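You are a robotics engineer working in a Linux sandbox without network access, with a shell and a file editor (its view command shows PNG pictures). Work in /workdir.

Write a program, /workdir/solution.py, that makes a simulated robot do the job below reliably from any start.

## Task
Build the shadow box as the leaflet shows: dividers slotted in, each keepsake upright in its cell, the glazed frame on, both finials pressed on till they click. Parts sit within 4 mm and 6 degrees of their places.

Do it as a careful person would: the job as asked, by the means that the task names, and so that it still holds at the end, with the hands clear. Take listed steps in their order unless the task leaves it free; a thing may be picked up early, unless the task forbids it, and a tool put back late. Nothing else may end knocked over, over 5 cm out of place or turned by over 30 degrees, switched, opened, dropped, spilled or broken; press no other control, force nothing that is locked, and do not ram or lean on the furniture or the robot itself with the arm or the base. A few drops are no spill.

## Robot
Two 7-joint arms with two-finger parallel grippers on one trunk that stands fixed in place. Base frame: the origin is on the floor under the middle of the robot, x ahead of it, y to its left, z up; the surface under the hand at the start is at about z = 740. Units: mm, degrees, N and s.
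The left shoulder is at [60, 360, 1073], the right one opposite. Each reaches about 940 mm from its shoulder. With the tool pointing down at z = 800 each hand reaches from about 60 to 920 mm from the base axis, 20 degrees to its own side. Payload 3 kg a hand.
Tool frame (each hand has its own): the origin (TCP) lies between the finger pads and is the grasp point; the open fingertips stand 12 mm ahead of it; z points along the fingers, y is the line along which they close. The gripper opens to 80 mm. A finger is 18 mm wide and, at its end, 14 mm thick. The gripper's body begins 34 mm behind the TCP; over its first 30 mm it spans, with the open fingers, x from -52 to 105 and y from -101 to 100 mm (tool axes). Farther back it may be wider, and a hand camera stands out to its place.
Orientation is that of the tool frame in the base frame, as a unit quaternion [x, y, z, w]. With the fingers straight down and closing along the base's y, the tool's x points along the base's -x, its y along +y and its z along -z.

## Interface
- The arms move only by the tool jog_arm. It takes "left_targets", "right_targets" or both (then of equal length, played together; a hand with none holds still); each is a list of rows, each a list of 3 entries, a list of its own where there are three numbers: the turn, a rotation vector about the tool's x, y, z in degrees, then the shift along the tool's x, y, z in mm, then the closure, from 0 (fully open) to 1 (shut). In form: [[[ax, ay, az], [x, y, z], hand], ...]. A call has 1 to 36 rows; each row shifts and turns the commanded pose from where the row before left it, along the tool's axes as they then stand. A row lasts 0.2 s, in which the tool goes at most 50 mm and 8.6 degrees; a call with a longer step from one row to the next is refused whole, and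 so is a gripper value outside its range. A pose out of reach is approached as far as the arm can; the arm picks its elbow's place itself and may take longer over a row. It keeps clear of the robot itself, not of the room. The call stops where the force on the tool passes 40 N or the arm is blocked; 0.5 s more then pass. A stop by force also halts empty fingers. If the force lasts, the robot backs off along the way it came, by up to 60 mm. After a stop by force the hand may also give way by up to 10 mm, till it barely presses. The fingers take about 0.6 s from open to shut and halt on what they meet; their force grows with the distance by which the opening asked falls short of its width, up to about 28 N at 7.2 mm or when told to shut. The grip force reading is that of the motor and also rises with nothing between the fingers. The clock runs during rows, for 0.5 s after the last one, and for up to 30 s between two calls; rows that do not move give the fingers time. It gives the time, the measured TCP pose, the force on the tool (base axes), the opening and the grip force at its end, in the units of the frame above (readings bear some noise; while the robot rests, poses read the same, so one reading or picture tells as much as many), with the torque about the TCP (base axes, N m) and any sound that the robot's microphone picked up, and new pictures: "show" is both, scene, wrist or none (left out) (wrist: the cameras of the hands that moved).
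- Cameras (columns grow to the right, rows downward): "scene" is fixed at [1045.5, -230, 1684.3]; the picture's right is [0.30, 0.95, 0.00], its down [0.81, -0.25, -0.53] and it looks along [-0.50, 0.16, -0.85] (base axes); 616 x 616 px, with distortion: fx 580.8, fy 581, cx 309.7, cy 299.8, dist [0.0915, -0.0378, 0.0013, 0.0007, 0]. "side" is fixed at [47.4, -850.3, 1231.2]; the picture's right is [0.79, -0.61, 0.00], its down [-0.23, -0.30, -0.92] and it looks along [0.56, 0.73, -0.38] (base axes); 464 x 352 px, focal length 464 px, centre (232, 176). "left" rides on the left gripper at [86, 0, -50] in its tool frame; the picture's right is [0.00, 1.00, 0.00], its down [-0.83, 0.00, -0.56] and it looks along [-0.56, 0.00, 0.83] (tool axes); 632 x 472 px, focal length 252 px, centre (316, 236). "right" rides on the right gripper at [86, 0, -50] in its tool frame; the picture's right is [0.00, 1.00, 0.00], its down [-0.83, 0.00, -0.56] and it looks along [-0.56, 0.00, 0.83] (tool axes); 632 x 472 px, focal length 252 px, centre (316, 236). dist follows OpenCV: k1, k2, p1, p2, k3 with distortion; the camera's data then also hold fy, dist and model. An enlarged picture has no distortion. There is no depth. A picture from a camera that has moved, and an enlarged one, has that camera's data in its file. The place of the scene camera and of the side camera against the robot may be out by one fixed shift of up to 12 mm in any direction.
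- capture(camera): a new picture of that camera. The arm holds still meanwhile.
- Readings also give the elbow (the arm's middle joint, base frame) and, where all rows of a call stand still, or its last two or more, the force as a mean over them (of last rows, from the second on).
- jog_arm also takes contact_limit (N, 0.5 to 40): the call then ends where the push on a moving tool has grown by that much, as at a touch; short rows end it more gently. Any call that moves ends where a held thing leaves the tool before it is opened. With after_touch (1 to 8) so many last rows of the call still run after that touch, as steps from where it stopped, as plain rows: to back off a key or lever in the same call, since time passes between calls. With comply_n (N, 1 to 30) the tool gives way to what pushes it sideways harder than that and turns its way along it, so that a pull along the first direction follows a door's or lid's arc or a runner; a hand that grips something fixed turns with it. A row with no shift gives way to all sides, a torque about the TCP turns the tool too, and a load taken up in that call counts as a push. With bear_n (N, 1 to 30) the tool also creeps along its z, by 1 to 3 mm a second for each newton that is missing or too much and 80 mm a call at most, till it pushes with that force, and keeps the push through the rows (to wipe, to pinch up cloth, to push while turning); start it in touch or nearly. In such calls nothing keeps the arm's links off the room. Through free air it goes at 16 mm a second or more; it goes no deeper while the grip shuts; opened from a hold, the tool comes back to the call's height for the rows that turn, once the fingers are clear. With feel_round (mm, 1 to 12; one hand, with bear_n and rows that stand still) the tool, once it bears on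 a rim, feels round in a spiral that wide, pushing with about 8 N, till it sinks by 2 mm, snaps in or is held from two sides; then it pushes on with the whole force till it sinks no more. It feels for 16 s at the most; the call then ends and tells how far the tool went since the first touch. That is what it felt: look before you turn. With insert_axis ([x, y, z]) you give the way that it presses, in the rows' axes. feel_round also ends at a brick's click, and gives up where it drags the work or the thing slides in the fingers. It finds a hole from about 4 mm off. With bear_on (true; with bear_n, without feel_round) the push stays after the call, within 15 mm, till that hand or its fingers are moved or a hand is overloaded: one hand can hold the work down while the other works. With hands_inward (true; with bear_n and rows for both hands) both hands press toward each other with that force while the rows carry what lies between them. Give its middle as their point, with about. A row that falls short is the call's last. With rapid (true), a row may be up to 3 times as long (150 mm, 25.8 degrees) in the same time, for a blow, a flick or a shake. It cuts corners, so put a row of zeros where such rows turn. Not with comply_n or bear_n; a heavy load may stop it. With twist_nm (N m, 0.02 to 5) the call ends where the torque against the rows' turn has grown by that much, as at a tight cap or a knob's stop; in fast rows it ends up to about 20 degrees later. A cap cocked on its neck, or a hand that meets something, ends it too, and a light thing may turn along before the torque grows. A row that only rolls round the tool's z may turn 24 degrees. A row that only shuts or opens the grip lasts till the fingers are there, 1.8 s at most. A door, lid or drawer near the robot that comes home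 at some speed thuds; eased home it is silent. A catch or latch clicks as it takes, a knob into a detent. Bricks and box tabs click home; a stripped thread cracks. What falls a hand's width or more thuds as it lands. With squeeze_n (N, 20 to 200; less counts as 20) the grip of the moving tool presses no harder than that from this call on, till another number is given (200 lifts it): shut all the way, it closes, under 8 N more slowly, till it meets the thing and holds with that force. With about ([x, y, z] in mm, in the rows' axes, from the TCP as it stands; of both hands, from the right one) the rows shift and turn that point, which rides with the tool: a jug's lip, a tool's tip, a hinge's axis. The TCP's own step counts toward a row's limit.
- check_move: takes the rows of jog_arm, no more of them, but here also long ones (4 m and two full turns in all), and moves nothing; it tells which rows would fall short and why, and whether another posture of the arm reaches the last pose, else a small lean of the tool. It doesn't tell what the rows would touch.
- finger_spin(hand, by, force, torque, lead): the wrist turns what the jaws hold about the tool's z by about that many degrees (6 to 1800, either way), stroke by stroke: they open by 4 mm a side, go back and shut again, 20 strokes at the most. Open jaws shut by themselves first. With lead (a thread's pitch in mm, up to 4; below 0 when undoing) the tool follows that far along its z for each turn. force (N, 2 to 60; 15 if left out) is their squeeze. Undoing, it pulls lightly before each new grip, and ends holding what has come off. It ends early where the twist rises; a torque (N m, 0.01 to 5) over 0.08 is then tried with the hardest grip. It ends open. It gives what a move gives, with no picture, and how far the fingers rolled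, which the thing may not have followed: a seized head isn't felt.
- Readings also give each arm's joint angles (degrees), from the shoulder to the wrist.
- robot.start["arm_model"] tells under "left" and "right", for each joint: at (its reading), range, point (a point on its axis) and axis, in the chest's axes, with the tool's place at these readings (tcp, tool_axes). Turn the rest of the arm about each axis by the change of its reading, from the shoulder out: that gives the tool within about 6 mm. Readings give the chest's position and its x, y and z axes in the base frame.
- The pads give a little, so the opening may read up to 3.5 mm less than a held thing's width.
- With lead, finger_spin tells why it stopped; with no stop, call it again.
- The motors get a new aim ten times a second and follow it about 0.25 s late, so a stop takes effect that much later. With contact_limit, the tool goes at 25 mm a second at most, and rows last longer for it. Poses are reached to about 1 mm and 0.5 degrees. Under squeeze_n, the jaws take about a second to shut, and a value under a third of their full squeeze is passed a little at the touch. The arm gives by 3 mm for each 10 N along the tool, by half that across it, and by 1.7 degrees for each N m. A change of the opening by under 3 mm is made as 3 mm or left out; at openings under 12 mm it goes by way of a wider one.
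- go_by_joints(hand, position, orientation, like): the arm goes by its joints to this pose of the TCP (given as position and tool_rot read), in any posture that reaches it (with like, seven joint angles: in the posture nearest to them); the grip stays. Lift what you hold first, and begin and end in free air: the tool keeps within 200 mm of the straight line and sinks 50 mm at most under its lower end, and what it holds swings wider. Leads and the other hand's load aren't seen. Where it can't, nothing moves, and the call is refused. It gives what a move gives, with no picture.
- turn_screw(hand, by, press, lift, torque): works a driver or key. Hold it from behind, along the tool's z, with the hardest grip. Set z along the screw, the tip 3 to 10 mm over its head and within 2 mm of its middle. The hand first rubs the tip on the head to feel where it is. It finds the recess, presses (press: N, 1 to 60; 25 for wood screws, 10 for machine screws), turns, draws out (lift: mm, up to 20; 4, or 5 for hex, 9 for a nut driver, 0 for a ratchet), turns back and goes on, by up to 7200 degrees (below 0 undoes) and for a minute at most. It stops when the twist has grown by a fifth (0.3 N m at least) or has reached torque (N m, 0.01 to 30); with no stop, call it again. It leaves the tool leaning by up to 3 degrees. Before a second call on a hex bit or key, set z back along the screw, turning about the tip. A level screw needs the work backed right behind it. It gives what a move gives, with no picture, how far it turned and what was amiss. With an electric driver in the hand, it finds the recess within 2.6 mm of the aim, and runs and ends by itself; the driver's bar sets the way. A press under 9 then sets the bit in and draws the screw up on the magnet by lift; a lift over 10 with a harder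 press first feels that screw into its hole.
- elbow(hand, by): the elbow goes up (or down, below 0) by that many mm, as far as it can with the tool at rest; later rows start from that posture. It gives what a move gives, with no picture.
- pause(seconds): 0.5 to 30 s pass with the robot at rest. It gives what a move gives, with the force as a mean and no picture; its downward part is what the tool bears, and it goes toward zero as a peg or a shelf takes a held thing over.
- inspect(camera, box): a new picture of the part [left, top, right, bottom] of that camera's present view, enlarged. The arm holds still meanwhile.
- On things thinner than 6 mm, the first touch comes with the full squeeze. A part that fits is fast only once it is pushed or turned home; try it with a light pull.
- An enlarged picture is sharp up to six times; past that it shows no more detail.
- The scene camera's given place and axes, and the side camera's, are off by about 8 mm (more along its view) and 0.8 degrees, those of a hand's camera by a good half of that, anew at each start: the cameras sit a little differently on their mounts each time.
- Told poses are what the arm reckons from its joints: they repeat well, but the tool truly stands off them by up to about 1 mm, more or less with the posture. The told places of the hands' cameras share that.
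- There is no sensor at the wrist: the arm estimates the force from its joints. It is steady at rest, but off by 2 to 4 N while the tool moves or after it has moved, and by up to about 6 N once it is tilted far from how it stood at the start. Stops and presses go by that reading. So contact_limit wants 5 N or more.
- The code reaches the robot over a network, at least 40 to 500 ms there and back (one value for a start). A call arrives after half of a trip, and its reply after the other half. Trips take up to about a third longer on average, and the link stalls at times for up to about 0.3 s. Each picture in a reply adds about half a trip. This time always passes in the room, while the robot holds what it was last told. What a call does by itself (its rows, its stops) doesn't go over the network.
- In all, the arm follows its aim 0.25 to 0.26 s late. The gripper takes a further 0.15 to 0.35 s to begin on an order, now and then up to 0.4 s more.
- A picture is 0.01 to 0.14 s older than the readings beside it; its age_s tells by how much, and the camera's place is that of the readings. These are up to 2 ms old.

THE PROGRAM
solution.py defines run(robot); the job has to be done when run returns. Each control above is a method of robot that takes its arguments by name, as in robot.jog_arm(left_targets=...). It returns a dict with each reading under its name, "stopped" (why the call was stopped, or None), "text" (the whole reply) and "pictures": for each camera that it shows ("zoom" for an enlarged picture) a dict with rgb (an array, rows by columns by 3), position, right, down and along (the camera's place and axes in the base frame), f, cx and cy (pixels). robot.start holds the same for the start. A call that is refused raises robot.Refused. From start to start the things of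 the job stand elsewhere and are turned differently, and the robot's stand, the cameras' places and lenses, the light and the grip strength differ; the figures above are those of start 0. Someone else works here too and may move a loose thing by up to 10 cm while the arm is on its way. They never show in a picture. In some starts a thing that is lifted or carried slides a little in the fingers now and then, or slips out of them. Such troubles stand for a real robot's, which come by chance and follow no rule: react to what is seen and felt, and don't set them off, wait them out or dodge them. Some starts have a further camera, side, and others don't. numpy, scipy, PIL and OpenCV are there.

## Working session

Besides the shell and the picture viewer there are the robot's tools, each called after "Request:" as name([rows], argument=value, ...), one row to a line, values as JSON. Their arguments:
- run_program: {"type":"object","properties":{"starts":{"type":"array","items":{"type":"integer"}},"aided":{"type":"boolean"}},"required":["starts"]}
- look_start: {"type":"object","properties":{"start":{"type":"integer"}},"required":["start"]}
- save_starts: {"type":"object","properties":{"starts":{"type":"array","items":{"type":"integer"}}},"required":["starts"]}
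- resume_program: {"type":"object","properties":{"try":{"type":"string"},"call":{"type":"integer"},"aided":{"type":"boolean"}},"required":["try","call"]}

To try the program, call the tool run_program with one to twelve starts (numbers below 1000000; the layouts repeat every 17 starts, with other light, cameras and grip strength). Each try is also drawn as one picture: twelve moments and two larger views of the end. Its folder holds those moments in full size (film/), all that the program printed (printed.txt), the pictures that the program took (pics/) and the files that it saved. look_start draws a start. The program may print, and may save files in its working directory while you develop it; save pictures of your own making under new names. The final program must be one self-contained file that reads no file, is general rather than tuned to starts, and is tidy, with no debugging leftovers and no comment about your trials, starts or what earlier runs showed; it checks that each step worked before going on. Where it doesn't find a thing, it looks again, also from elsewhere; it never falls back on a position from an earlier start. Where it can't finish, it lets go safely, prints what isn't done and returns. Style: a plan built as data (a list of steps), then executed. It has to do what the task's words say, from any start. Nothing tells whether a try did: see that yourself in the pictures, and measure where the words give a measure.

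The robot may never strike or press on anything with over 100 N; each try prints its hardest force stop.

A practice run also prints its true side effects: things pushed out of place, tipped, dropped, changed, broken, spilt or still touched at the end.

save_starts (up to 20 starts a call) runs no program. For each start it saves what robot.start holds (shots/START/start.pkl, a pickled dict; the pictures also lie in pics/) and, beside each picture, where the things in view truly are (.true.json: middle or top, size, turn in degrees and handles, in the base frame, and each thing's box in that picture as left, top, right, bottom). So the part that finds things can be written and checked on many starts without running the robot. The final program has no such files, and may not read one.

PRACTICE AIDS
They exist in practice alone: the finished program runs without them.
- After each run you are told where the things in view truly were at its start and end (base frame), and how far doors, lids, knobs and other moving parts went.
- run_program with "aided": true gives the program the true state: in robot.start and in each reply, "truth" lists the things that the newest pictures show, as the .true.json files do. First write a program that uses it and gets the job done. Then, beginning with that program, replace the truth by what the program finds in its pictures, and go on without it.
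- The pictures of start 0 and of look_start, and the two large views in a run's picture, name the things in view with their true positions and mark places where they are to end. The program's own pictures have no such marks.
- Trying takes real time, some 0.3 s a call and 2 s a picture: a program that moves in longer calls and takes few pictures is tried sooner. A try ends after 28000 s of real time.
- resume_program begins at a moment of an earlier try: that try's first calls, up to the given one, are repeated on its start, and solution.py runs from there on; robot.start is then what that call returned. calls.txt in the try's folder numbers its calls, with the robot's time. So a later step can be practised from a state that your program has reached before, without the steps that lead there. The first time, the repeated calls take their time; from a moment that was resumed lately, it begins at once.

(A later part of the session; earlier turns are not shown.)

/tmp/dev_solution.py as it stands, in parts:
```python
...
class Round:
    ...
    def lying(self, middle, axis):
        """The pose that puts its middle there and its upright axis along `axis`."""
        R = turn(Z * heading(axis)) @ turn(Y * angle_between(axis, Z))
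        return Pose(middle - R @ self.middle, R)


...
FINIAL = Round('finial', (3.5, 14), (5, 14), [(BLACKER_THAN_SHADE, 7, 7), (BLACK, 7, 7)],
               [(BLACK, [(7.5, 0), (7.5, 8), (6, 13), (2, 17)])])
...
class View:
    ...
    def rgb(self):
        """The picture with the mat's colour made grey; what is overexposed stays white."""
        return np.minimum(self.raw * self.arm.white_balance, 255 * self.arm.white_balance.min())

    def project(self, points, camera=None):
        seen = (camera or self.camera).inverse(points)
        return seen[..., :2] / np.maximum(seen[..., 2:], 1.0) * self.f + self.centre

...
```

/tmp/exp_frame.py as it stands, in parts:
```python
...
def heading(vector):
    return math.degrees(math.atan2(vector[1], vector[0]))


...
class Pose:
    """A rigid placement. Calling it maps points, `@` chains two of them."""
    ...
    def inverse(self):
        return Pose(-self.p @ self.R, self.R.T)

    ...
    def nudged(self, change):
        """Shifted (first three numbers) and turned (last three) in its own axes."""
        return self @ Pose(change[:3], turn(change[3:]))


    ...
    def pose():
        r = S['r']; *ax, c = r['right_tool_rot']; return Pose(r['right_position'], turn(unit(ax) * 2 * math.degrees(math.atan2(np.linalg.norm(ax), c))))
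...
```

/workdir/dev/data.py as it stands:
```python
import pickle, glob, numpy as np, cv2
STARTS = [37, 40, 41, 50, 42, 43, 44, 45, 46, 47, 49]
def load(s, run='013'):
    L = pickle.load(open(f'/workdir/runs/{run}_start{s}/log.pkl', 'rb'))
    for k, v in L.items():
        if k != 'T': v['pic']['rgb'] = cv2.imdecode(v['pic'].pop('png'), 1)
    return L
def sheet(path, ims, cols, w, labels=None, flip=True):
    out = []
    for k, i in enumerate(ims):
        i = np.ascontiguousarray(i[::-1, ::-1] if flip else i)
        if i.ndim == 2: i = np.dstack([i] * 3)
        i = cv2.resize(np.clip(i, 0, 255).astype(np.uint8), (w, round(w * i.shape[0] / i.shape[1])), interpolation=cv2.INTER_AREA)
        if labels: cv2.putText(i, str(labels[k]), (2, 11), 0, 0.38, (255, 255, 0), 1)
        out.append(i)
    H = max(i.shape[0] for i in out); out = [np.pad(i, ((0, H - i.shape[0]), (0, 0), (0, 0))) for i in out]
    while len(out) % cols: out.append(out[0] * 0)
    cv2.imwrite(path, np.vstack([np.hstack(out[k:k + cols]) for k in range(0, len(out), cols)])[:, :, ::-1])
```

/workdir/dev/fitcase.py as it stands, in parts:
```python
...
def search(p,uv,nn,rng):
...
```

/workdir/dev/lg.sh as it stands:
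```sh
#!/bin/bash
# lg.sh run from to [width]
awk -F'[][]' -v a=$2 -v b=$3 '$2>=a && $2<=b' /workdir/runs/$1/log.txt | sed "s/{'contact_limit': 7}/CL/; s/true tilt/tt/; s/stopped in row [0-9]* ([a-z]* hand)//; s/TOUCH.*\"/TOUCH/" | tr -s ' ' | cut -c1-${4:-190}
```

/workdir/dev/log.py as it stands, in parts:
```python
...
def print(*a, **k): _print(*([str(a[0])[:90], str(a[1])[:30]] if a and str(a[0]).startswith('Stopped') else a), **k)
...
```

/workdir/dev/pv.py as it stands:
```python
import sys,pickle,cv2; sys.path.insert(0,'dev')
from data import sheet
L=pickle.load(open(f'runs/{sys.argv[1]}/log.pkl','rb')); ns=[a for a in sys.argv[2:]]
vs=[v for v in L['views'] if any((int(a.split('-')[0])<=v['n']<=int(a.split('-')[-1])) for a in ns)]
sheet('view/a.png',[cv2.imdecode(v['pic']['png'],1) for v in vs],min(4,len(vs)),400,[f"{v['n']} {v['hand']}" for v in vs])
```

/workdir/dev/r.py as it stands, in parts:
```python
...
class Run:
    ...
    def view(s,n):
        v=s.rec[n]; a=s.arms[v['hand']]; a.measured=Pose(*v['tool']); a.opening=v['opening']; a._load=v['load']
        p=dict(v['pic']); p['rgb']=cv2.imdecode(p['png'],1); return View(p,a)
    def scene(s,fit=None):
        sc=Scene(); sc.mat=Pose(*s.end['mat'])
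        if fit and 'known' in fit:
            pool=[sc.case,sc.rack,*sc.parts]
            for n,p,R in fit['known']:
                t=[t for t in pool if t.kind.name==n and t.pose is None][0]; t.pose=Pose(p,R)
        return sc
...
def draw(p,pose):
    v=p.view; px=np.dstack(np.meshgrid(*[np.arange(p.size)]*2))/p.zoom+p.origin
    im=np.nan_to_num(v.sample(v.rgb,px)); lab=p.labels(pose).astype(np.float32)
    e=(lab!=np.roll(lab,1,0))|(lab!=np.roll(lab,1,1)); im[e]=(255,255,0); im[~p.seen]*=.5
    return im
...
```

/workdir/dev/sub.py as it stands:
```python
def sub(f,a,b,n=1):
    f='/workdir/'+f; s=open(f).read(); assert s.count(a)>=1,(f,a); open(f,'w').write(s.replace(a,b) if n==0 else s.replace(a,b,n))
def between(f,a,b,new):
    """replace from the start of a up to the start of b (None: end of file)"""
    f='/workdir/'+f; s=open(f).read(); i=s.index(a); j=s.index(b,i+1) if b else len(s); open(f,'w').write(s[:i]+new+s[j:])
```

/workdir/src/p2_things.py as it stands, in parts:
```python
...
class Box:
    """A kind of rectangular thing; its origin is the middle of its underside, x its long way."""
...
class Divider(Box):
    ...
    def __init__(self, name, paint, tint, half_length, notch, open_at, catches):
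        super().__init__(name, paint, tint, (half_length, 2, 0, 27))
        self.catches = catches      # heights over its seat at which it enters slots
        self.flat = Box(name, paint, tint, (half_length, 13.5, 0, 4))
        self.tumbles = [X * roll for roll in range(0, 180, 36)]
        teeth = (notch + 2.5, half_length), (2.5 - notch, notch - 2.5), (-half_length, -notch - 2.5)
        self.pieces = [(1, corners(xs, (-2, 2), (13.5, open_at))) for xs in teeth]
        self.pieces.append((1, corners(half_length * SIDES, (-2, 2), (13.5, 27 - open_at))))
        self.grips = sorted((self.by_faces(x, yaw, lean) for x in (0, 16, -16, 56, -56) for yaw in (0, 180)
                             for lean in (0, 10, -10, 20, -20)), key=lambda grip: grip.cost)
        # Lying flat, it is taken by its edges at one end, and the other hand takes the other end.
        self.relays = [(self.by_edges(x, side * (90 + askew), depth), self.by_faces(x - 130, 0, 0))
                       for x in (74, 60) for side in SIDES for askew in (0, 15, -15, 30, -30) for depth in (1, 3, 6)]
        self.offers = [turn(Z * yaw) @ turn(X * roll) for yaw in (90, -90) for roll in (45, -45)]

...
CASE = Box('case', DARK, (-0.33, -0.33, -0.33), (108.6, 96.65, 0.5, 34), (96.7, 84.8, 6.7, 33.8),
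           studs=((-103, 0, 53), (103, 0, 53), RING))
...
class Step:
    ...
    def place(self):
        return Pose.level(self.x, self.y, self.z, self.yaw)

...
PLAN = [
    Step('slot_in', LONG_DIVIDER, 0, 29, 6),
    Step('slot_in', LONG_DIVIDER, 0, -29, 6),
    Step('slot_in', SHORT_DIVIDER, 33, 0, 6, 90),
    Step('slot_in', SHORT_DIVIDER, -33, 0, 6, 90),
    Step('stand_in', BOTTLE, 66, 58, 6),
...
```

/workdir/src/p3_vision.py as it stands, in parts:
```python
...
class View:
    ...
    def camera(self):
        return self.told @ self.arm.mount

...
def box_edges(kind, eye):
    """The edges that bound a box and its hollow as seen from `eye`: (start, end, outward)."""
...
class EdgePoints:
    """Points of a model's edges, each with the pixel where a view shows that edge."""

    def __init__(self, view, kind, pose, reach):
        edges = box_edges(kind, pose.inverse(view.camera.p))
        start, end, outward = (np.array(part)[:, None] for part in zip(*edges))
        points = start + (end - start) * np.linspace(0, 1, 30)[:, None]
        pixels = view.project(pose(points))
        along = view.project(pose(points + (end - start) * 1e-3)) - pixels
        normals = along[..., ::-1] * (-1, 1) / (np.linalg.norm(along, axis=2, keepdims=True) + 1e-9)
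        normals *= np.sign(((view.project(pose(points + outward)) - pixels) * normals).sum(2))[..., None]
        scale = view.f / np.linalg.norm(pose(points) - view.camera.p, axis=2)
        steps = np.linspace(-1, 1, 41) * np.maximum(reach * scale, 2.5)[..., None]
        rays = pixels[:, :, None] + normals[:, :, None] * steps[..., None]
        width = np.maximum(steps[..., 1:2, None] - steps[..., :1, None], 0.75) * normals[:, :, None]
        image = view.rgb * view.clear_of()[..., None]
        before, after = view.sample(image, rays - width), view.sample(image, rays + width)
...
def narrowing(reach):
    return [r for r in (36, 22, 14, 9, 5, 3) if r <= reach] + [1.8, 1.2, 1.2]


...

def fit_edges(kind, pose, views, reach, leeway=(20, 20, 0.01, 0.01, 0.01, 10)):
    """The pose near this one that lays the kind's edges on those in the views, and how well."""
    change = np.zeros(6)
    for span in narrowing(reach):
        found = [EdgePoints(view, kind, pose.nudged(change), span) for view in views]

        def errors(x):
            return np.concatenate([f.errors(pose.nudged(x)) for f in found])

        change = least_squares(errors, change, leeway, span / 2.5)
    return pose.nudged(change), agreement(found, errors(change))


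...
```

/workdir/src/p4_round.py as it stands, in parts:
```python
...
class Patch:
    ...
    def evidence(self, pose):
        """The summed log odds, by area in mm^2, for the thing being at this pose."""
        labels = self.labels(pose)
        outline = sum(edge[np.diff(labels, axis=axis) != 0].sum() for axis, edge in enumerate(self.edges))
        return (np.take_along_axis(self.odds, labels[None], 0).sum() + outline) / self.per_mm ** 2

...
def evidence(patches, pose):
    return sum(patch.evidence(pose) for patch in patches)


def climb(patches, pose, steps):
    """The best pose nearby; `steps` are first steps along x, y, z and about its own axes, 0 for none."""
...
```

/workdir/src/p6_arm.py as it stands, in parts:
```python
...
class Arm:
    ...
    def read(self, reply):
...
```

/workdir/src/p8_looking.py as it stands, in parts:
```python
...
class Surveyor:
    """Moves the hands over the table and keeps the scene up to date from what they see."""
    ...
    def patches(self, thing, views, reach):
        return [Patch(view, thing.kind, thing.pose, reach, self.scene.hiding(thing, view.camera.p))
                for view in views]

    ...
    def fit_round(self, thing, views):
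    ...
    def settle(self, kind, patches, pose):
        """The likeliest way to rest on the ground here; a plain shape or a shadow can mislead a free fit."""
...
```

View /workdir/view/a.png

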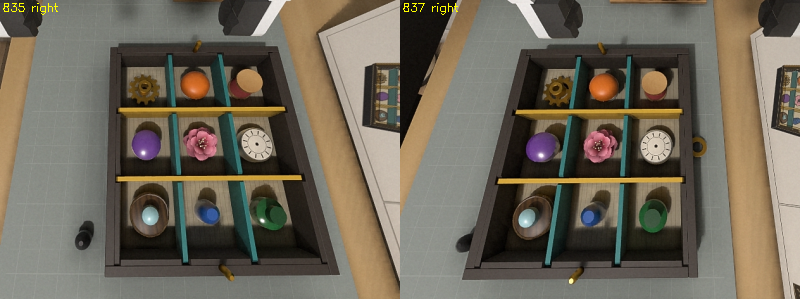

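```bash
cd /workdir && python dev/pv.py 062_start212 771 773 779 1016 1018 1022 1044 1046 1050 1057 1079 1101 && python - <<'E'
import glob,re,collections
import numpy as np
Q=[]
for f in sorted(glob.glob('runs/0[46][239]_start*/log.txt')):
    L=[l for l in open(f) if re.search(r'edges (case|glazed frame) \[\d+, \d+\]',l) and 'case' in l]
    for a,b in zip(L[::2],L[1::2]):
        g=lambda l:(np.array(re.search(r'shift \[(.*?)\]',l).group(1).split(),float),float(re.search(r' q (\S+)',l).group(1)))
        (sa,qa),(sb,qb)=g(a),g(b); Q.append((qa,qb,np.linalg.norm(sa),np.linalg.norm(sa-sb)))
        if max(qa,qb)<0.5 or np.linalg.norm(sa-sb)>2: print(f[5:17],a.split()[0],sa,qa,sb,qb)
Q=np.array(Q); print(len(Q),np.percentile(Q[:,:2].max(1),[1,5,10,25,50]),np.percentile(Q[:,2],[50,90,95,99]))
E
```

```text
042_start170 [1032] [-1.   0.3  0. ] 0.64 [-1.2 12.  -0. ] 0.47
042_start171 [564] [-0.8 -0.4 -0. ] 0.73 [-0.9 19.3 -0. ] 0.61
042_start171 [752] [-1.1  0.2 -0. ] 0.79 [-1.2 19.7 -0. ] 0.64
042_start171 [943] [-1.1 -0.7 -0. ] 0.71 [-1.2 19.1 -0. ] 0.56
042_start171 [1820] [-0.8 -0.8 -0. ] 0.56 [-0.9 11.9 -0. ] 0.38
042_start171 [1854] [ 0.4 -0.3 -0. ] 0.75 [ 0.3 12.4 -0. ] 0.55
042_start171 [1898] [ 0.1 -0.3 -0. ] 0.61 [ 0.  12.2 -0. ] 0.46
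042_start171 [1956] [ 0.1  0.1 -0. ] 0.71 [ 0.  12.4 -0. ] 0.56
042_start171 [2805] [-0.4  0.1 -0. ] 0.55 [-0.5  3.  -0. ] 0.35
042_start172 [893] [-0.2 -0.5 -0. ] 0.46 [-0.2 -0.5 -0. ] 0.46
042_start172 [935] [-0.6  0.7 -0. ] 0.52 [-0.7 12.5 -0. ] 0.44
042_start172 [968] [ 0.1  0.  -0. ] 0.62 [ 0.  12.5 -0. ] 0.49
042_start173 [186] [-3.4 -1.9 -0. ] 0.69 [-3.2 10.3 -0. ] 0.55
042_start173 [1234] [ 1.1  0.6 -0. ] 0.59 [ 1.3 12.9 -0. ] 0.48
042_start173 [1475] [ 0.7  0.3 -0. ] 0.58 [ 1.  12.8 -0. ] 0.46
042_start173 [1654] [ 0.9  0.3 -0. ] 0.56 [ 1.  12.8 -0. ] 0.42
042_start173 [1674] [ 0.  -0.1 -0. ] 0.73 [ 0.3 12.5 -0. ] 0.57
042_start173 [1693] [ 0. -0. -0.] 0.7 [ 0.3 12.5 -0. ] 0.61
042_start175 [1246] [-0.5  0.  -0. ] 0.73 [-0.2 11.9 -0. ] 0.49
042_start175 [1345] [ 0.2  0.3 -0. ] 0.74 [ 0.4 12.2 -0. ] 0.45
042_start175 [1383] [ 0.2  0.4 -0. ] 0.68 [ 0.3 12.3 -0. ] 0.45
042_start175 [1471] [-0.3  0.3 -0. ] 0.71 [-0.1 12.1 -0. ] 0.56
042_start177 [885] [-0.2  0.6 -0. ] 0.62 [-0.3 12.5 -0. ] 0.48
042_start177 [916] [ 0.1  0.6 -0. ] 0.57 [-0.  12.3 -0. ] 0.49
042_start177 [1004] [ 0.2  0.6 -0. ] 0.7 [ 0.2 12.4 -0. ] 0.52
042_start178 [225] [ 0.2  1.4 -0. ] 0.48 [ 0.2  1.4 -0. ] 0.49
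042_start178 [1086] [ 0.  -0.4  0. ] 0.65 [-0.2 12.1  0. ] 0.4
042_start178 [1497] [0.3 0.1 0. ] 0.69 [-0.1 15.6  0. ] 0.42
042_start178 [1528] [ 0.6 -0.1 -0. ] 0.49 [ 0.6 -0.1 -0. ] 0.49
042_start180 [542] [ 0.2  0.5 -0. ] 0.54 [ 0.3 12.3 -0. ] 0.36
042_start180 [867] [-0.9  0.7 -0. ] 0.45 [-0.6 11.5 -0. ] 0.36
042_start180 [1024] [ 1.1 -0.1 -0. ] 0.45 [ 1.1 -0.1 -0. ] 0.45
042_start180 [1177] [-0.1 -0.1 -0. ] 0.41 [-0.1 -0.1 -0. ] 0.41
042_start180 [1204] [-1.8 -0.1 -0. ] 0.45 [-1.8 -0.1 -0. ] 0.44
042_start180 [1240] [ 0.1  0.  -0. ] 0.46 [ 0.1  0.  -0. ] 0.46
042_start180 [1251] [ 0.1 -0.2 -0. ] 0.44 [ 0.1 -0.2 -0. ] 0.44
042_start180 [1300] [ 0.3 -0.4 -0. ] 0.46 [ 0.3 -0.3 -0. ] 0.46
042_start180 [1564] [-0.5  0.4 -0. ] 0.47 [-0.5  0.4 -0. ] 0.48
043_start181 [726] [ 0.1  0.7 -0. ] 0.45 [ 0.3  3.8 -0. ] 0.36
043_start183 [429] [-0.6 -0.1 -0. ] 0.73 [-0.6 12.  -0. ] 0.52
043_start183 [564] [-0.5  0.1 -0. ] 0.73 [-0.3 11.8 -0. ] 0.52
043_start184 [657] [-0.6  0.2 -0. ] 0.58 [-0.5 12.  -0. ] 0.5
043_start186 [426] [-0.  -1.3  0. ] 0.48 [-0.  -1.3  0. ] 0.49
043_start186 [588] [-0.2  2.1 -0. ] 0.6 [-0.3 13.7 -0. ] 0.53
043_start186 [767] [ 0.9 -0.9  0. ] 0.66 [ 0.9 11.3  0. ] 0.48
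043_start187 [140] [ 0.9 -0.4 -0. ] 0.47 [ 0.9 -0.4 -0. ] 0.47
043_start187 [689] [-0.1  0.6 -0. ] 0.65 [-0.1  2.8 -0. ] 0.45
043_start188 [161] [ 0.2 -0.4 -0. ] 0.47 [ 0.2 -0.4 -0. ] 0.47
043_start188 [666] [-0.5  1.2  0. ] 0.5 [-1.  11.4  0. ] 0.42
043_start189 [456] [ 0.1 -0.6 -0. ] 0.58 [-0.  15.4 -0. ] 0.31
043_start189 [656] [-0.5  1.5 -0. ] 0.47 [-0.6 13.1  0. ] 0.42
043_start190 [333] [-0.1  0.8 -0. ] 0.74 [ 0.1 12.9 -0. ] 0.54
043_start190 [426] [-0.   0.9 -0. ] 0.64 [ 0.1 13.2 -0. ] 0.51
043_start190 [646] [ 0.2  0.6 -0. ] 0.61 [ 0.4 13.1 -0. ] 0.49
043_start190 [670] [-0.4 -0.1 -0. ] 0.66 [-0.2 12.1  0. ] 0.5
043_start190 [682] [0.3 0.3 0. ] 0.81 [ 0.4 12.1  0. ] 0.55
043_start190 [694] [-0.1 -0.1  0. ] 0.68 [-0. 12.  0.] 0.52
043_start191 [419] [ 0.1 -0.1 -0. ] 0.68 [ 0.1 12.  -0. ] 0.52
043_start191 [658] [-0.9  0.3 -0. ] 0.6 [-0.9 12.4 -0. ] 0.42
043_start192 [588] [-0.5 -0.5  0. ] 0.7 [-0.7 11.8 -0. ] 0.51
049_start194 [465] [-0.  1. -0.] 0.57 [ 0.1 12.7 -0. ] 0.29
049_start194 [622] [-0.4  1.  -0. ] 0.62 [-0.3 12.7 -0. ] 0.33
049_start194 [714] [-0.1  0.6 -0. ] 0.52 [-0.1  3.9 -0. ] 0.41
049_start195 [472] [-0.6 -0.2 -0. ] 0.68 [-0.5 11.6  0. ] 0.49
049_start195 [608] [ 0.2  0.  -0. ] 0.72 [ 0.4 11.9 -0. ] 0.51
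049_start195 [703] [-0.3  0.6 -0. ] 0.63 [-0.2  6.6 -0. ] 0.45
049_start196 [611] [ 0.1 -0.  -0. ] 0.79 [-0.1 12.  -0. ] 0.6
049_start196 [682] [ 0.9 -0.4 -0. ] 0.76 [ 0.8  2.4 -0. ] 0.42
049_start197 [700] [0.1 0.  0. ] 0.65 [-0.  11.9 -0. ] 0.43
049_start198 [521] [ 0.1 -0.2  0. ] 0.49 [ 0.1 -0.2  0. ] 0.49
049_start199 [398] [ 0.1  0.7 -0. ] 0.69 [ 0.1 12.6  0. ] 0.46
049_start199 [774] [ 0.   0.4 -0. ] 0.6 [-0.  11.9 -0. ] 0.43
049_start199 [897] [ 0.5  0.6 -0. ] 0.7 [ 0.5 20.1  0. ] 0.5
049_start199 [916] [ 0.8  0.  -0. ] 0.64 [ 0.7 19.  -0. ] 0.34
049_start199 [940] [-0.3  0.1 -0. ] 0.61 [-0.6 19.  -0. ] 0.39
049_start199 [968] [-0.5 -0.1 -0. ] 0.71 [-0.2 19.5  0. ] 0.47
049_start199 [1157] [ 0.4  0.3 -0. ] 0.69 [ 0.5 19.3  0. ] 0.44
049_start199 [1195] [-0.3  0.1 -0. ] 0.63 [-0.3 16.2  0. ] 0.42
049_start199 [1226] [ 0.3 -0.1 -0. ] 0.73 [ 0.4 15.6  0. ] 0.44
049_start200 [570] [0.5 0.6 0. ] 0.73 [ 0.6 13.1 -0. ] 0.43
049_start200 [665] [-0.   0.4 -0. ] 0.65 [ 0.1 12.  -0. ] 0.49
049_start202 [253] [ 0.3  0.3 -0. ] 0.89 [ 0.2 12.3  0. ] 0.61
049_start202 [604] [0.2 0.1 0. ] 0.85 [ 0.  11.9  0. ] 0.59
049_start202 [624] [-0.2  0.  -0. ] 0.88 [-0.4 11.8  0. ] 0.62
049_start202 [648] [-0.1  0.1 -0. ] 0.83 [-0.2 12.   0. ] 0.59
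049_start203 [108] [-0.9  0.7  0. ] 0.46 [-0.9  0.7  0. ] 0.45
049_start203 [152] [-0.1 -0.2  0. ] 0.47 [-0.1 -0.2  0. ] 0.47
049_start203 [169] [0.4 0.  0. ] 0.41 [0.4 0.  0. ] 0.41
049_start203 [196] [-0.7 -0.3  0. ] 0.44 [-0.7 -0.3  0. ] 0.44
049_start203 [240] [ 0.4 -1.1  0. ] 0.43 [ 0.4 -1.1  0. ] 0.44
049_start203 [251] [-0.2 -0.1  0. ] 0.47 [-0.2 -0.1  0. ] 0.47
049_start203 [275] [-0.3 -0.5  0. ] 0.46 [-0.3 -0.5  0. ] 0.47
049_start203 [364] [-0.4 -0.1  0. ] 0.47 [-0.4 -0.1  0. ] 0.48
049_start203 [407] [0.  0.2 0. ] 0.49 [0.  0.2 0. ] 0.49
049_start203 [427] [-0.5 -0.4  0. ] 0.54 [-0.9 11.3  0. ] 0.38
049_start203 [601] [0.7 0.2 0. ] 0.47 [0.7 0.2 0. ] 0.47
049_start203 [724] [ 0.3 -0.1  0. ] 0.46 [ 0.3 -0.1  0. ] 0.46
049_start204 [519] [ 0.6 -0.8  0. ] 0.59 [ 0.  15.1 -0. ] 0.33
049_start204 [606] [ 0.2 -0.3  0. ] 0.65 [ 0.2 12.4  0. ] 0.36
049_start204 [630] [-0.1 -0.   0. ] 0.71 [-0.1 12.5 -0. ] 0.51
049_start204 [657] [-0.2  0.5 -0. ] 0.65 [-0.3 12.3 -0. ] 0.48
062_start205 [797] [ 0.3  0.8 -0. ] 0.6 [ 0.2  3.6 -0. ] 0.33
062_start206 [360] [ 0.5  0.7 -0. ] 0.76 [ 0.3 16.5 -0. ] 0.52
062_start206 [523] [ 0.4 -0.1 -0. ] 0.77 [ 0.3 15.7  0. ] 0.53
062_start207 [370] [ 0.1 -0.8 -0. ] 0.63 [ 0.4 11.9 -0. ] 0.42
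062_start207 [456] [-0.1 -0.6 -0. ] 0.71 [ 0. 12. -0.] 0.45
062_start207 [632] [-0.2 -0.6 -0. ] 0.66 [ 0. 12. -0.] 0.45
062_start207 [656] [-0.4 -0.1 -0. ] 0.74 [-0.  12.4  0. ] 0.44
062_start207 [668] [ 0.3  0.  -0. ] 0.75 [ 0.6 12.6  0. ] 0.44
062_start207 [680] [-0.2  0.1 -0. ] 0.76 [ 0.1 12.1  0. ] 0.5
062_start208 [419] [ 0.3  0.1 -0. ] 0.68 [-0.1 12.6  0. ] 0.35
062_start208 [463] [ 0.2  0.  -0. ] 0.67 [ 0.1 12.3 -0. ] 0.4
062_start208 [538] [ 1.8  0.5 -0. ] 0.59 [ 6.9  0.5 -0. ] 0.84
062_start209 [566] [ 0.7  0.9 -0. ] 0.47 [ 0.7 12.7 -0. ] 0.44
062_start209 [656] [-0.7  1.2 -0. ] 0.56 [-0.6 13.2 -0. ] 0.45
062_start210 [472] [-1.4  0.8 -0. ] 0.61 [-1.6 17.  -0. ] 0.32
062_start210 [492] [ 0.2  1.9 -0. ] 0.43 [ 0.1 13.6  0. ] 0.44
062_start210 [530] [ 1.2 -0.3 -0. ] 0.25 [ 1.2 -0.3 -0. ] 0.25
062_start210 [540] [ 0.3 -3.6 -0. ] 0.46 [0.1 8.  0. ] 0.43
062_start210 [553] [-0.1 -0.1 -0. ] 0.46 [-0.2 11.6  0. ] 0.45
062_start210 [837] [ 0.4  1.5 -0. ] 0.43 [ 0.2 11.5 -0. ] 0.43
062_start211 [472] [ 0.7  0.2 -0. ] 0.72 [ 0.7 12.5 -0. ] 0.51
062_start211 [608] [ 0.8  0.1 -0. ] 0.72 [ 0.8 12.4 -0. ] 0.5
062_start211 [637] [ 0.1 -0.3  0. ] 0.73 [ 0.2 12.  -0. ] 0.54
062_start211 [723] [ 0.3  0.4 -0. ] 0.62 [ 0.4 11.8 -0. ] 0.46
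062_start212 [669] [-0.8  0.8 -0. ] 0.49 [-0.8  0.8 -0. ] 0.48
062_start213 [530] [-0.4 -0.   0. ] 0.49 [-0.4 -0.   0. ] 0.49
062_start214 [657] [-1.9  1.8 -0. ] 0.44 [-1.9  3.7 -0. ] 0.31
062_start215 [275] [ 0.2  0.3 -0. ] 0.49 [ 0.2  0.3 -0. ] 0.49
062_start215 [368] [ 0.3  0.6 -0. ] 0.63 [ 0.3 20.4 -0. ] 0.51
062_start215 [435] [-0.8  0.6 -0. ] 0.54 [-0.9 11.7  0. ] 0.49
062_start215 [661] [-1.2  1.6  0. ] 0.51 [-1.1 12.2  0. ] 0.42
062_start216 [651] [-0.2  0.6 -0. ] 0.64 [-0.6 12.4 -0. ] 0.45
1456 [0.46   0.5375 0.57   0.64   0.72  ] [0.36055513 0.98488578 1.21655251 1.77178274]
```

View /workdir/view/a.png

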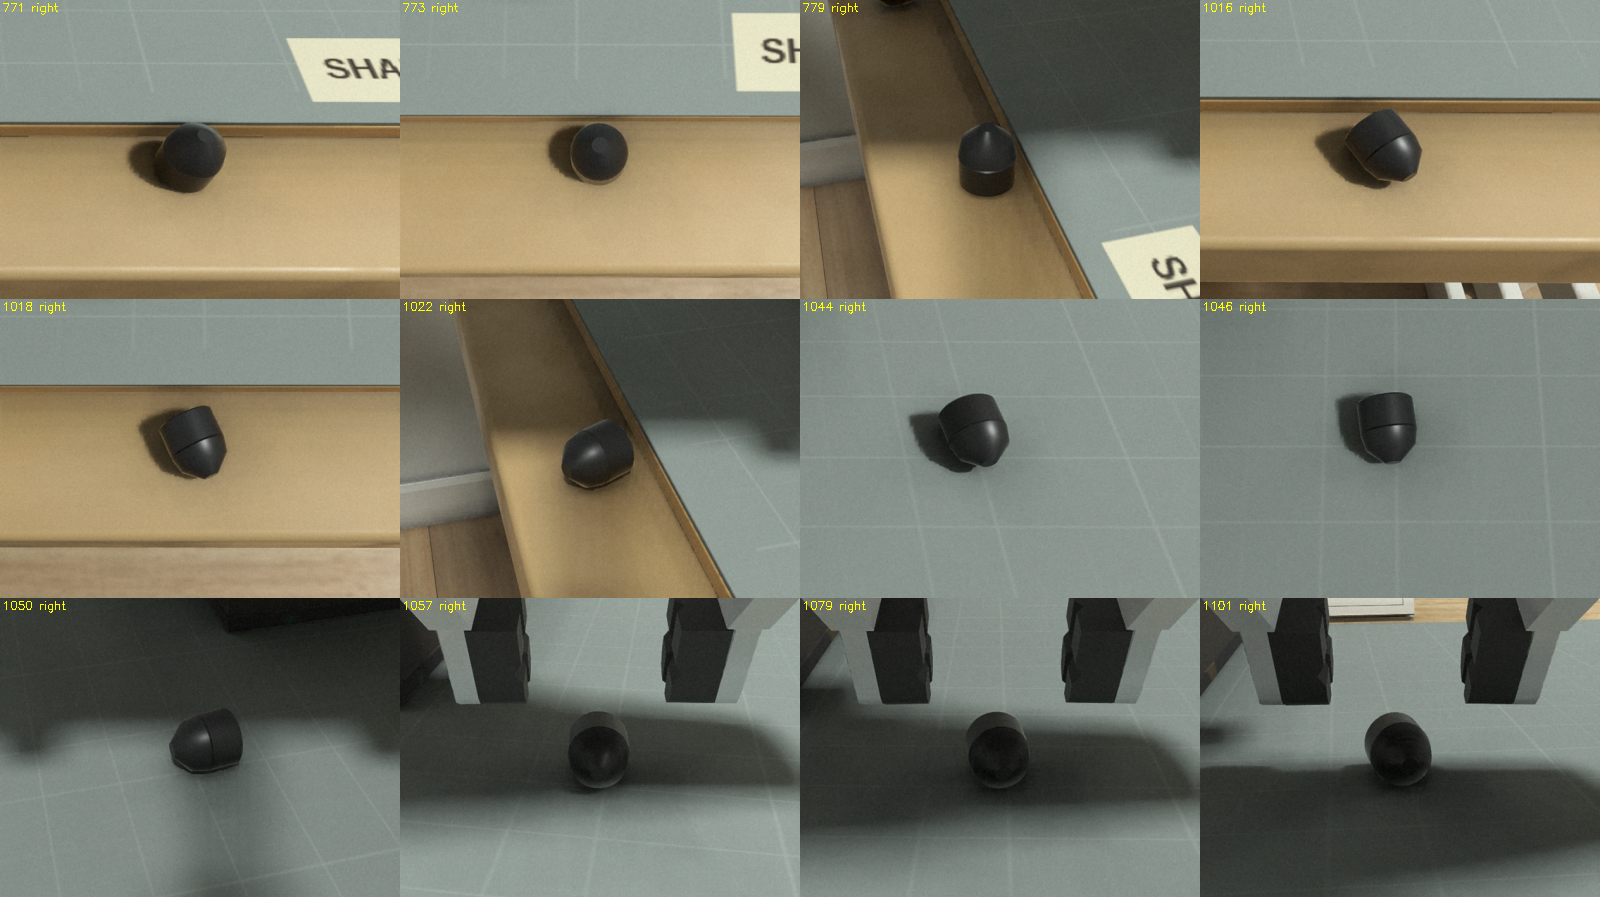

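```bash
cd /workdir && cat src/p4_round.py && cat dev/t3.py && dev/lg.sh 049_start195 0 2000 120 | grep -E 'assign finial|examined finial' | head -6; dev/lg.sh 062_start212 0 700 120 | grep -E 'assign finial'
```

```text
# ---------------------------------------------------------------- silhouettes


class Patch:
    """The part of a view round a thing, with each pixel's odds for each of its paints."""

    LOW, BIN, BINS = np.array([-1, -1, -3]), np.array([0.025, 0.025, 0.12]), (80, 80, 42)

    def __init__(self, view, kind, pose, reach, hulls):
        middle = pose(kind.middle)
        distance = np.linalg.norm(middle - view.camera.p)
        outline = view.project(middle + (kind.radius + reach + 6) * SPHERE)
        outline = np.clip(outline, -0.1 * view.size, 1.1 * view.size)
        self.size = 140 if isinstance(kind, Round) else 300
        self.origin, self.zoom = outline.min(0), self.size / np.maximum(np.ptp(outline, axis=0), 20)
        pixels = np.dstack(np.meshgrid(*[np.arange(self.size)] * 2)) / self.zoom + self.origin
        colours = view.sample(view.colours(distance) * view.clear_of(hulls)[..., None], pixels)
        self.seen, self.colours = np.isfinite(colours[..., 0]), np.nan_to_num(colours)
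        bins = np.clip((self.colours - self.LOW) / self.BIN, 0, np.array(self.BINS) - 1).astype(int)
        self.bins = np.ravel_multi_index(np.moveaxis(bins, 2, 0), self.BINS)
        steps = [np.linalg.norm(np.diff(colours * (3, 3, 1), axis=axis), axis=2) for axis in (0, 1)]
        steps = [np.nan_to_num(step) for step in steps]
        self.edges = [60 * np.clip(step - gaussian_filter(step, 3), 0, 0.1) for step in steps]
        self.view, self.camera, self.kind = view, view.camera, kind
        self.per_mm = view.f / distance * math.sqrt(self.zoom.prod())
        self.learn(pose, reach)

    def labels(self, pose):
        """For each pixel, the number of the thing's paint that it would show, else 0."""
        image = np.zeros((self.size, self.size), np.uint8)
        eye_height = (self.camera.p - pose.p) @ pose.R[:, 2]
        for number, points in sorted(self.kind.pieces, key=lambda piece: -abs(piece[1][:, 2].mean() - eye_height)):
            fill_hull(image, (self.view.project(pose(points), self.camera) - self.origin) * self.zoom, number)
        return image

    def density(self, where):
        counts = np.bincount(self.bins[where & self.seen], minlength=math.prod(self.BINS))
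        smooth = gaussian_filter(counts.reshape(self.BINS).astype(np.float32), 1.0, truncate=3)
        return smooth.ravel()[self.bins] / (counts.sum() + 30) / self.BIN.prod()

    def learn(self, pose, doubt):
        """Learn the colours round the thing and, once its pose is in little doubt, on it."""
        labels = self.labels(pose)
        away = cv2.distanceTransform((labels == 0).astype(np.uint8), cv2.DIST_L2, 3) / self.per_mm
        ground = self.density((away > doubt) & (away < doubt + 8)) + 0.3
        odds = [np.zeros(labels.shape)]
        for number, paint in enumerate(self.kind.paints, 1):
            density = paint.density(self.colours)
            if doubt < 2:
                core = cv2.erode((labels == number).astype(np.uint8), np.ones((5, 5))) > 0
                density = 0.3 * density + 0.7 * self.density(core)
            odds.append(np.clip(np.log((density + 0.3) / ground), -3, 3) * self.seen)
        self.odds = np.stack(odds).astype(np.float32)

    def evidence(self, pose):
        """The summed log odds, by area in mm^2, for the thing being at this pose."""
        labels = self.labels(pose)
        outline = sum(edge[np.diff(labels, axis=axis) != 0].sum() for axis, edge in enumerate(self.edges))
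        return (np.take_along_axis(self.odds, labels[None], 0).sum() + outline) / self.per_mm ** 2

    def likeness(self, pose):
        """The mean log odds where the thing would show; 0 if too little of it is in view."""
        labels = self.labels(pose)
        shown = max(((labels > 0) & self.seen).sum(), 0.5 * (self.kind.radius * self.per_mm) ** 2)
        return np.take_along_axis(self.odds, labels[None], 0).sum() / shown


def evidence(patches, pose):
    return sum(patch.evidence(pose) for patch in patches)


def climb(patches, pose, steps):
    """The best pose nearby; `steps` are first steps along x, y, z and about its own axes, 0 for none."""
    steps, kind = np.array(steps, float), patches[0].kind
    free = (np.eye(6)[:len(steps)] * steps[:, None])[steps > 0]

    def moved(x):
        change = x @ free
        R = pose.R @ turn(change[3:])
        return Pose(pose(kind.middle) + change[:3] - R @ kind.middle, R)

    simplex = np.vstack([np.zeros(len(free)), np.eye(len(free))])
    best = minimize(lambda x: -evidence(patches, moved(x)), simplex[0], method='Nelder-Mead',
                    options={'initial_simplex': simplex, 'xatol': 0.04, 'fatol': np.inf, 'maxfev': 260})
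    return moved(best.x)


def fit_round(patches, pose, reach, leaning):
    """The pose of a round thing near this one, whichever way up it lies; upright in case of doubt.
    `leaning` gives the poses near a pose in which the ground would make it lean."""
    kind = patches[0].kind

    def merit(guess):
        total = evidence(patches, guess)
        return total - 0.08 * abs(total) * (guess.tilt > 60)

    pose = climb(patches, pose, (reach / 2, reach / 2, 2, 0, 0))
    overturned = [-Z, *(turn(axis * tilt) @ Z for axis in CIRCLE[::3] for tilt in (70, 115))]
    for doubt in (1.5, 0.75):
        middle = pose(kind.middle)
        guesses = sorted((kind.lying(middle, axis) for axis in overturned), key=merit)[-3:]
        guesses += [pose, kind.lying(middle, Z), *sorted(leaning(pose), key=merit)[-2:]]
        pose = max((climb(patches, guess, (1.5, 1.5, 1.5, 15, 15)) for guess in guesses), key=merit)
        for patch in patches:
            patch.learn(pose, doubt)
    return climb(patches, pose, (0.6, 0.6, 0.6, 4, 4))


def fit_fallen(patches, pose):
    """The pose of a box near this one, whether it stands, leans or lies."""
    kind = patches[0].kind

    def tumbled(guess, rotation):
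        return guess @ Pose(kind.middle, turn(rotation)) @ Pose(-kind.middle)

    def best(guesses, steps):
        return max((climb(patches, guess, steps) for guess in guesses), key=lambda fit: evidence(patches, fit))

    pose = best([pose], (10, 10, 10, 0, 4, 4))
    for doubt in (4, 1.5):
        pose = best((tumbled(pose, rotation) for rotation in kind.tumbles), (4, 4, 4, 15, 2, 2))
        for patch in patches:
            patch.learn(pose, doubt)
    either_way = [guess for guess in (pose, tumbled(pose, X * 180)) if guess.tilt < 140]
    return best(either_way, (1.5, 1.5, 1.5, 5, 0.7, 0.7))
"""replay Surveyor.fit_round on logged close looks"""
exec(open('dev/r.py').read())
if sys.argv[1]=='rests':
    for s in PLAN[4:15]:
        if isinstance(s.kind,Round): print(s.kind.name,np.round(s.kind.rests))
    sys.exit()
for name in sys.argv[2:]:
    R=Run(name); seen=set()
    for f in R.fits:
        if 'known' not in f: continue
        kind=KINDS[f['kind']]; n=f['views'][-1]; e,t=R.truth(n,kind,Pose(*f['start']))
        if t is None or np.linalg.norm(e[:2])>14 or t['centre'][2]>775 and t['tilt']<5: continue
        if sys.argv[1]=='fallen' and t['tilt']<28 or sys.argv[1]=='finial' and kind is not FINIAL or sys.argv[1]=='up' and (t['tilt']>28 or kind is FINIAL): continue
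        key=(kind.name,tuple(np.round(np.array(t['centre'])/4)),t['tilt'])
        if key in seen: continue
        seen.add(key)
        S=Surveyor.__new__(Surveyor); S.scene=R.scene(f); th=min([p for p in S.scene.parts if p.kind is kind and p.pose],key=lambda p:np.linalg.norm(p.pose.p-f['start'][0])); th.astray=True
        if kind is FINIAL: S.scene.frame.place=PLAN[13].place
        t0=time.time(); pose=S.fit_round(th,[R.view(k) for k in f['views']]); err=pose and R.truth(n,kind,pose)[0]
        bad=pose is None or abs(pose.tilt-t['tilt'])>18 or np.linalg.norm(err[:2])>2.5
        print(name[-3:],n,kind.name[:6],'tt',t['tilt'],'free',round(Pose(*f['end']).tilt),'->',pose and round(pose.tilt),err,f'{time.time()-t0:.0f}s','BAD' if bad else 'ok',flush=True)
[64] assign finial True [ 419.6 -227.8 740. ] yaw 0.0 tilt 0.0
[64] assign finial True [ 427.6 -337.8 740. ] yaw 0.0 tilt 0.0
[744] examined finial [ 426.8 -225. 749.5] yaw 25.7 tilt 106.7 
[774] examined finial [ 529.2 -229. 755.5] yaw -178.0 tilt 90.0 
[805] examined finial [ 519.4 -233.3 748. ] yaw 0.0 tilt 0.0 
[843] examined finial [ 640.2 -155.9 796.2] yaw 0.0 tilt 0.0 
[64] assign finial True [688.5 296.6 748. ] yaw 0.0 tilt 0.0
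[64] assign finial True [654.5 296.6 748. ] yaw 0.0 tilt 0.0
```

```bash
cd /workdir && cat > /tmp/s13.py <<'E'
exec(open('dev/r.py').read())
R=Run('062_start212'); ims=[]
S=Surveyor.__new__(Surveyor)
for f in R.fits:
    if f['kind']=='finial' and f['views'][-1] in (1022,1050,1097):
        S.scene=R.scene(f); th=[t for t in S.scene.parts if t.kind is FINIAL and t.pose and np.linalg.norm(t.pose.p-f['start'][0])<1][0]
        views=[R.view(n) for n in f['views']]; ps=S.patches(th,views,12)
        free=fit_round(ps,th.pose,12,lambda n:[]); st=S.settle(FINIAL,ps,free)
        rev=FINIAL.lying(st(FINIAL.middle),-st.R[:,2]*(1,1,0)); rev=climb(ps,rev,(1,1,1,8,0))
        print(f['views'],[ (round(q.tilt),round(heading(q.R[:,2])),q(FINIAL.middle).round(1),round(evidence(ps,q))) for q in (free,st,rev)], FINIAL.rests)
        for q in (st,rev): ims+= [draw(p,q) for p in ps[:4]]
v=R.view(773); mat=Pose(*R.end['mat']); print(mat.p,mat.yaw, mat.inverse([426.1,-336.2,748]))
im=np.vstack([np.hstack([cv2.resize(i,(190,190)) for i in ims[k:k+8]]) for k in range(0,len(ims),8)])
e=v.project(mat([(x,-170,8) for x in range(-420,421,4)])); im2=v.rgb.copy()
for p in e: cv2.circle(im2,tuple(int(c) for c in np.clip(p,-999,9999)),2,(255,0,0),-1)
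im2=cv2.resize(im2,(int(570*im2.shape[1]/im2.shape[0]),570))[:, 200:560]
cv2.imwrite('view/a.png',np.hstack([im,im2])[...,::-1])
E
python /tmp/s13.py
```

```text
[1016, 1018, 1020, 1022] [(53, 9, array([ 422.6, -226.9,  746.9]), 2840), (107, -150, array([ 420.2, -227.9,  747. ]), 2798), (90, 23, array([ 423.4, -226.3,  746.9]), 2624)] [106.69924423399362, 135.0, 0.0, 90.0]
[1044, 1046, 1048, 1050] [(37, -24, array([ 521.6, -227.3,  754.5]), 3056), (107, -172, array([ 518.8, -227.9,  755. ]), 2789), (90, -1, array([ 522.3, -226.9,  752.7]), 2868)] [106.69924423399362, 135.0, 0.0, 90.0]
[1089, 1091, 1093, 1095, 1097] [(93, -175, array([ 518.5, -227.3,  753.6]), 3907), (107, 175, array([ 518.7, -228.1,  755. ]), 3670), (90, -1, array([ 522.6, -226.9,  753.7]), 3467)] [106.69924423399362, 135.0, 0.0, 90.0]
[606.5 -49.3 740. ] 89.9928500381884 [-286.9  180.4    8. ][ WARN:0@8.410] global loadsave.cpp:1063 imwrite_ Unsupported depth image for selected encoder is fallbacked to CV_8U.
```

View /workdir/view/a.png

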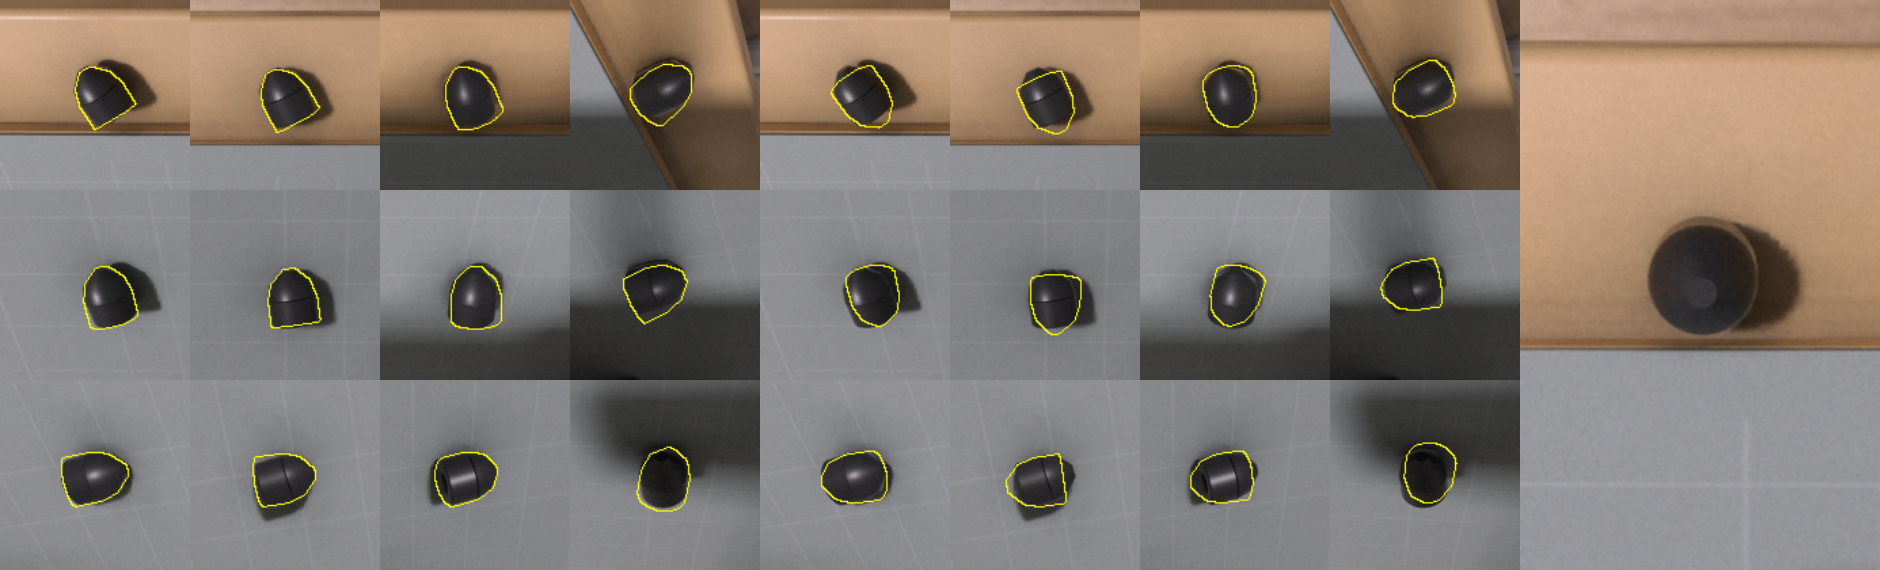

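```bash
cd /workdir && python - <<'E'
exec(open('dev/sub.py').read())
sub('src/p3_vision.py', """    \"\"\"Points of a model's edges, each with the pixel where a view shows that edge.\"\"\"

    def __init__(self, view, kind, pose, reach):
        edges = box_edges(kind, pose.inverse(view.camera.p))
        start, end, outward = (np.array(part)[:, None] for part in zip(*edges))
""", """    \"\"\"Points of a model's edges, each with the pixel where a view shows that edge.
    With `place`, the model is built into the thing whose pose is given.\"\"\"

    def __init__(self, view, kind, pose, reach, place=Pose()):
        edges = box_edges(kind, (pose @ place).inverse(view.camera.p))
        start, end, outward = (np.array(part)[:, None] for part in zip(*edges))
        start, end, outward = place(start), place(end), outward @ place.R.T
""")
sub('src/p3_vision.py', """def fit_edges(kind, pose, views, reach, leeway=(20, 20, 0.01, 0.01, 0.01, 10)):
    \"\"\"The pose near this one that lays the kind's edges on those in the views, and how well.\"\"\"
    change = np.zeros(6)
    for span in narrowing(reach):
        found = [EdgePoints(view, kind, pose.nudged(change), span) for view in views]
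""", """def fit_edges(kind, pose, views, reach, leeway=(20, 20, 0.01, 0.01, 0.01, 10), guides=()):
    \"\"\"The pose near this one that lays the kind's edges on those in the views, and how well.
    Guides are (kind, place) of things built into it, which keep the first steps from going astray.\"\"\"
    change = np.zeros(6)
    for span in narrowing(reach):
        models = [(kind, Pose()), *(guides if span > 2 else ())]
        found = [EdgePoints(view, model, pose.nudged(change), span, place) for view in views for model, place in models]
""")
sub('src/p2_things.py', """        self.flat = Box(name, paint, tint, (half_length, 13.5, 0, 4))
""", """        self.flat = Box(name, paint, tint, (half_length, 13.5, 0, 4))
        self.crest = Box(name, paint, tint, (half_length, 2, 27, 27))
""")
E
cat > /tmp/s14.py <<'E'
exec(open('dev/r.py').read())
for name in sys.argv[1:]:
    R=Run(name); st=sorted((n,i) for i,(n,_) in R.L['states'].items()); out=[]
    F=[f for f in R.fits if f['kind']=='case' and len(f['views'])==2]
    for a,b in zip(F[::2],F[1::2]):
        n=a['views'][-1]; step=max([i for m,i in st if m<n],default=0)
        if step<1 or step>13: continue
        if np.linalg.norm(a['end'][0]-b['end'][0])<2 and n%7: continue
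        guides=[(s.kind.crest,s.place) for s in PLAN[:min(step,4)]]
        V=[R.view(k) for k in a['views']]; s=Pose(*a['start']); t0=time.time()
        new=[fit_edges(CASE,s,V,r,guides=guides) for r in (9,36)]
        print(name[-3:],n,'old',(a['end'][0]-s.p)[:2],(b['end'][0]-s.p)[:2],'new',*[f'{(p.p-s.p)[:2]} {p.yaw-s.yaw:.1f} {q:.2f}' for p,q in new],f'{time.time()-t0:.1f}s',flush=True)
E
(python /tmp/s14.py 062_start210 062_start209 > /tmp/o1 2>&1 &  python /tmp/s14.py 062_start215 062_start208 043_start189 062_start214 > /tmp/o2 2>&1; wait); sleep 1; cat /tmp/o1 /tmp/o2 | tr -s ' ' | cut -c1-150
```

```text
210 154 old [-0.1 -0.1] [-0.1 -0.1] new [-0.1 -0.1] -0.0 0.91 [-0.1 -0.1] -0.0 0.92 0.5s
210 182 old [-0.6 0.1] [-0.6 0.1] new [-0.6 0.1] -0.1 0.86 [-0.6 0.1] -0.1 0.86 0.5s
210 224 old [-0.5 -0.2] [-0.5 -0.2] new [-0.5 -0.2] 0.1 0.79 [-0.5 -0.2] 0.1 0.79 0.6s
210 315 old [1.7 0.2] [1.7 0.2] new [-0.1 0.2] 0.7 0.66 [-0.1 0.2] 0.7 0.66 0.7s
210 336 old [-1.4 0.1] [-1.4 0.1] new [-1.4 0.1] 0.0 0.57 [-1.4 0.1] 0.0 0.57 0.8s
210 472 old [-1.4 0.8] [-1.6 17. ] new [-1.4 0.8] 0.2 0.61 [-1.4 0.8] 0.2 0.61 0.8s
210 492 old [0.2 1.9] [ 0.1 13.6] new [ 0.3 -0.3] -0.0 0.57 [ 0.3 -0.3] -0.0 0.56 1.0s
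210 540 old [ 0.3 -3.6] [0.1 8. ] new [ 0.3 -5.3] 0.8 0.60 [ 0.3 -5.3] 0.8 0.60 0.8s
210 553 old [-0.1 -0.1] [-0.2 11.6] new [-0.1 -1.6] -0.0 0.62 [-0.1 -1.6] -0.0 0.62 0.7s
210 742 old [-0.1 -0.3] [-0.1 -0.3] new [-0.1 -0.3] -0.0 0.66 [-0.1 -0.3] -0.0 0.67 0.7s
210 837 old [0.4 1.5] [ 0.2 11.5] new [0.4 0.4] 0.5 0.41 [0.4 0.4] 0.5 0.40 0.7s
Traceback (most recent call last):
 File "/tmp/s14.py", line 3, in <module>
 R=Run(name); st=sorted((n,i) for i,(n,_) in R.L['states'].items()); out=[]
 File "<string>", line 12, in __init__
FileNotFoundError: [Errno 2] No such file or directory: 'runs/062_start209/log.pkl'
215 231 old [0.6 0.6] [0.6 0.6] new [0.6 0.6] -0.2 0.80 [0.6 0.6] -0.2 0.80 0.6s
215 368 old [0.3 0.6] [ 0.3 20.4] new [0.3 0.6] 0.4 0.63 [0.3 0.6] 0.4 0.63 0.7s
215 413 old [0.4 0.5] [0.4 0.5] new [0.4 0.5] 0.0 0.68 [0.4 0.5] 0.0 0.68 0.7s
215 435 old [-0.8 0.6] [-0.9 11.7] new [-0.8 -0.1] 0.6 0.52 [-0.8 -0.1] 0.6 0.52 0.8s
215 546 old [-0.2 0.1] [-0.2 0.1] new [-0.2 0.1] -0.0 0.74 [-0.2 0.1] -0.0 0.74 0.8s
215 661 old [-1.2 1.6] [-1.1 12.2] new [-1.2 1.6] 0.6 0.52 [-1.2 1.6] 0.6 0.51 0.8s
Traceback (most recent call last):
 File "/tmp/s14.py", line 3, in <module>
 R=Run(name); st=sorted((n,i) for i,(n,_) in R.L['states'].items()); out=[]
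 File "<string>", line 12, in __init__
FileNotFoundError: [Errno 2] No such file or directory: 'runs/062_start208/log.pkl'
```

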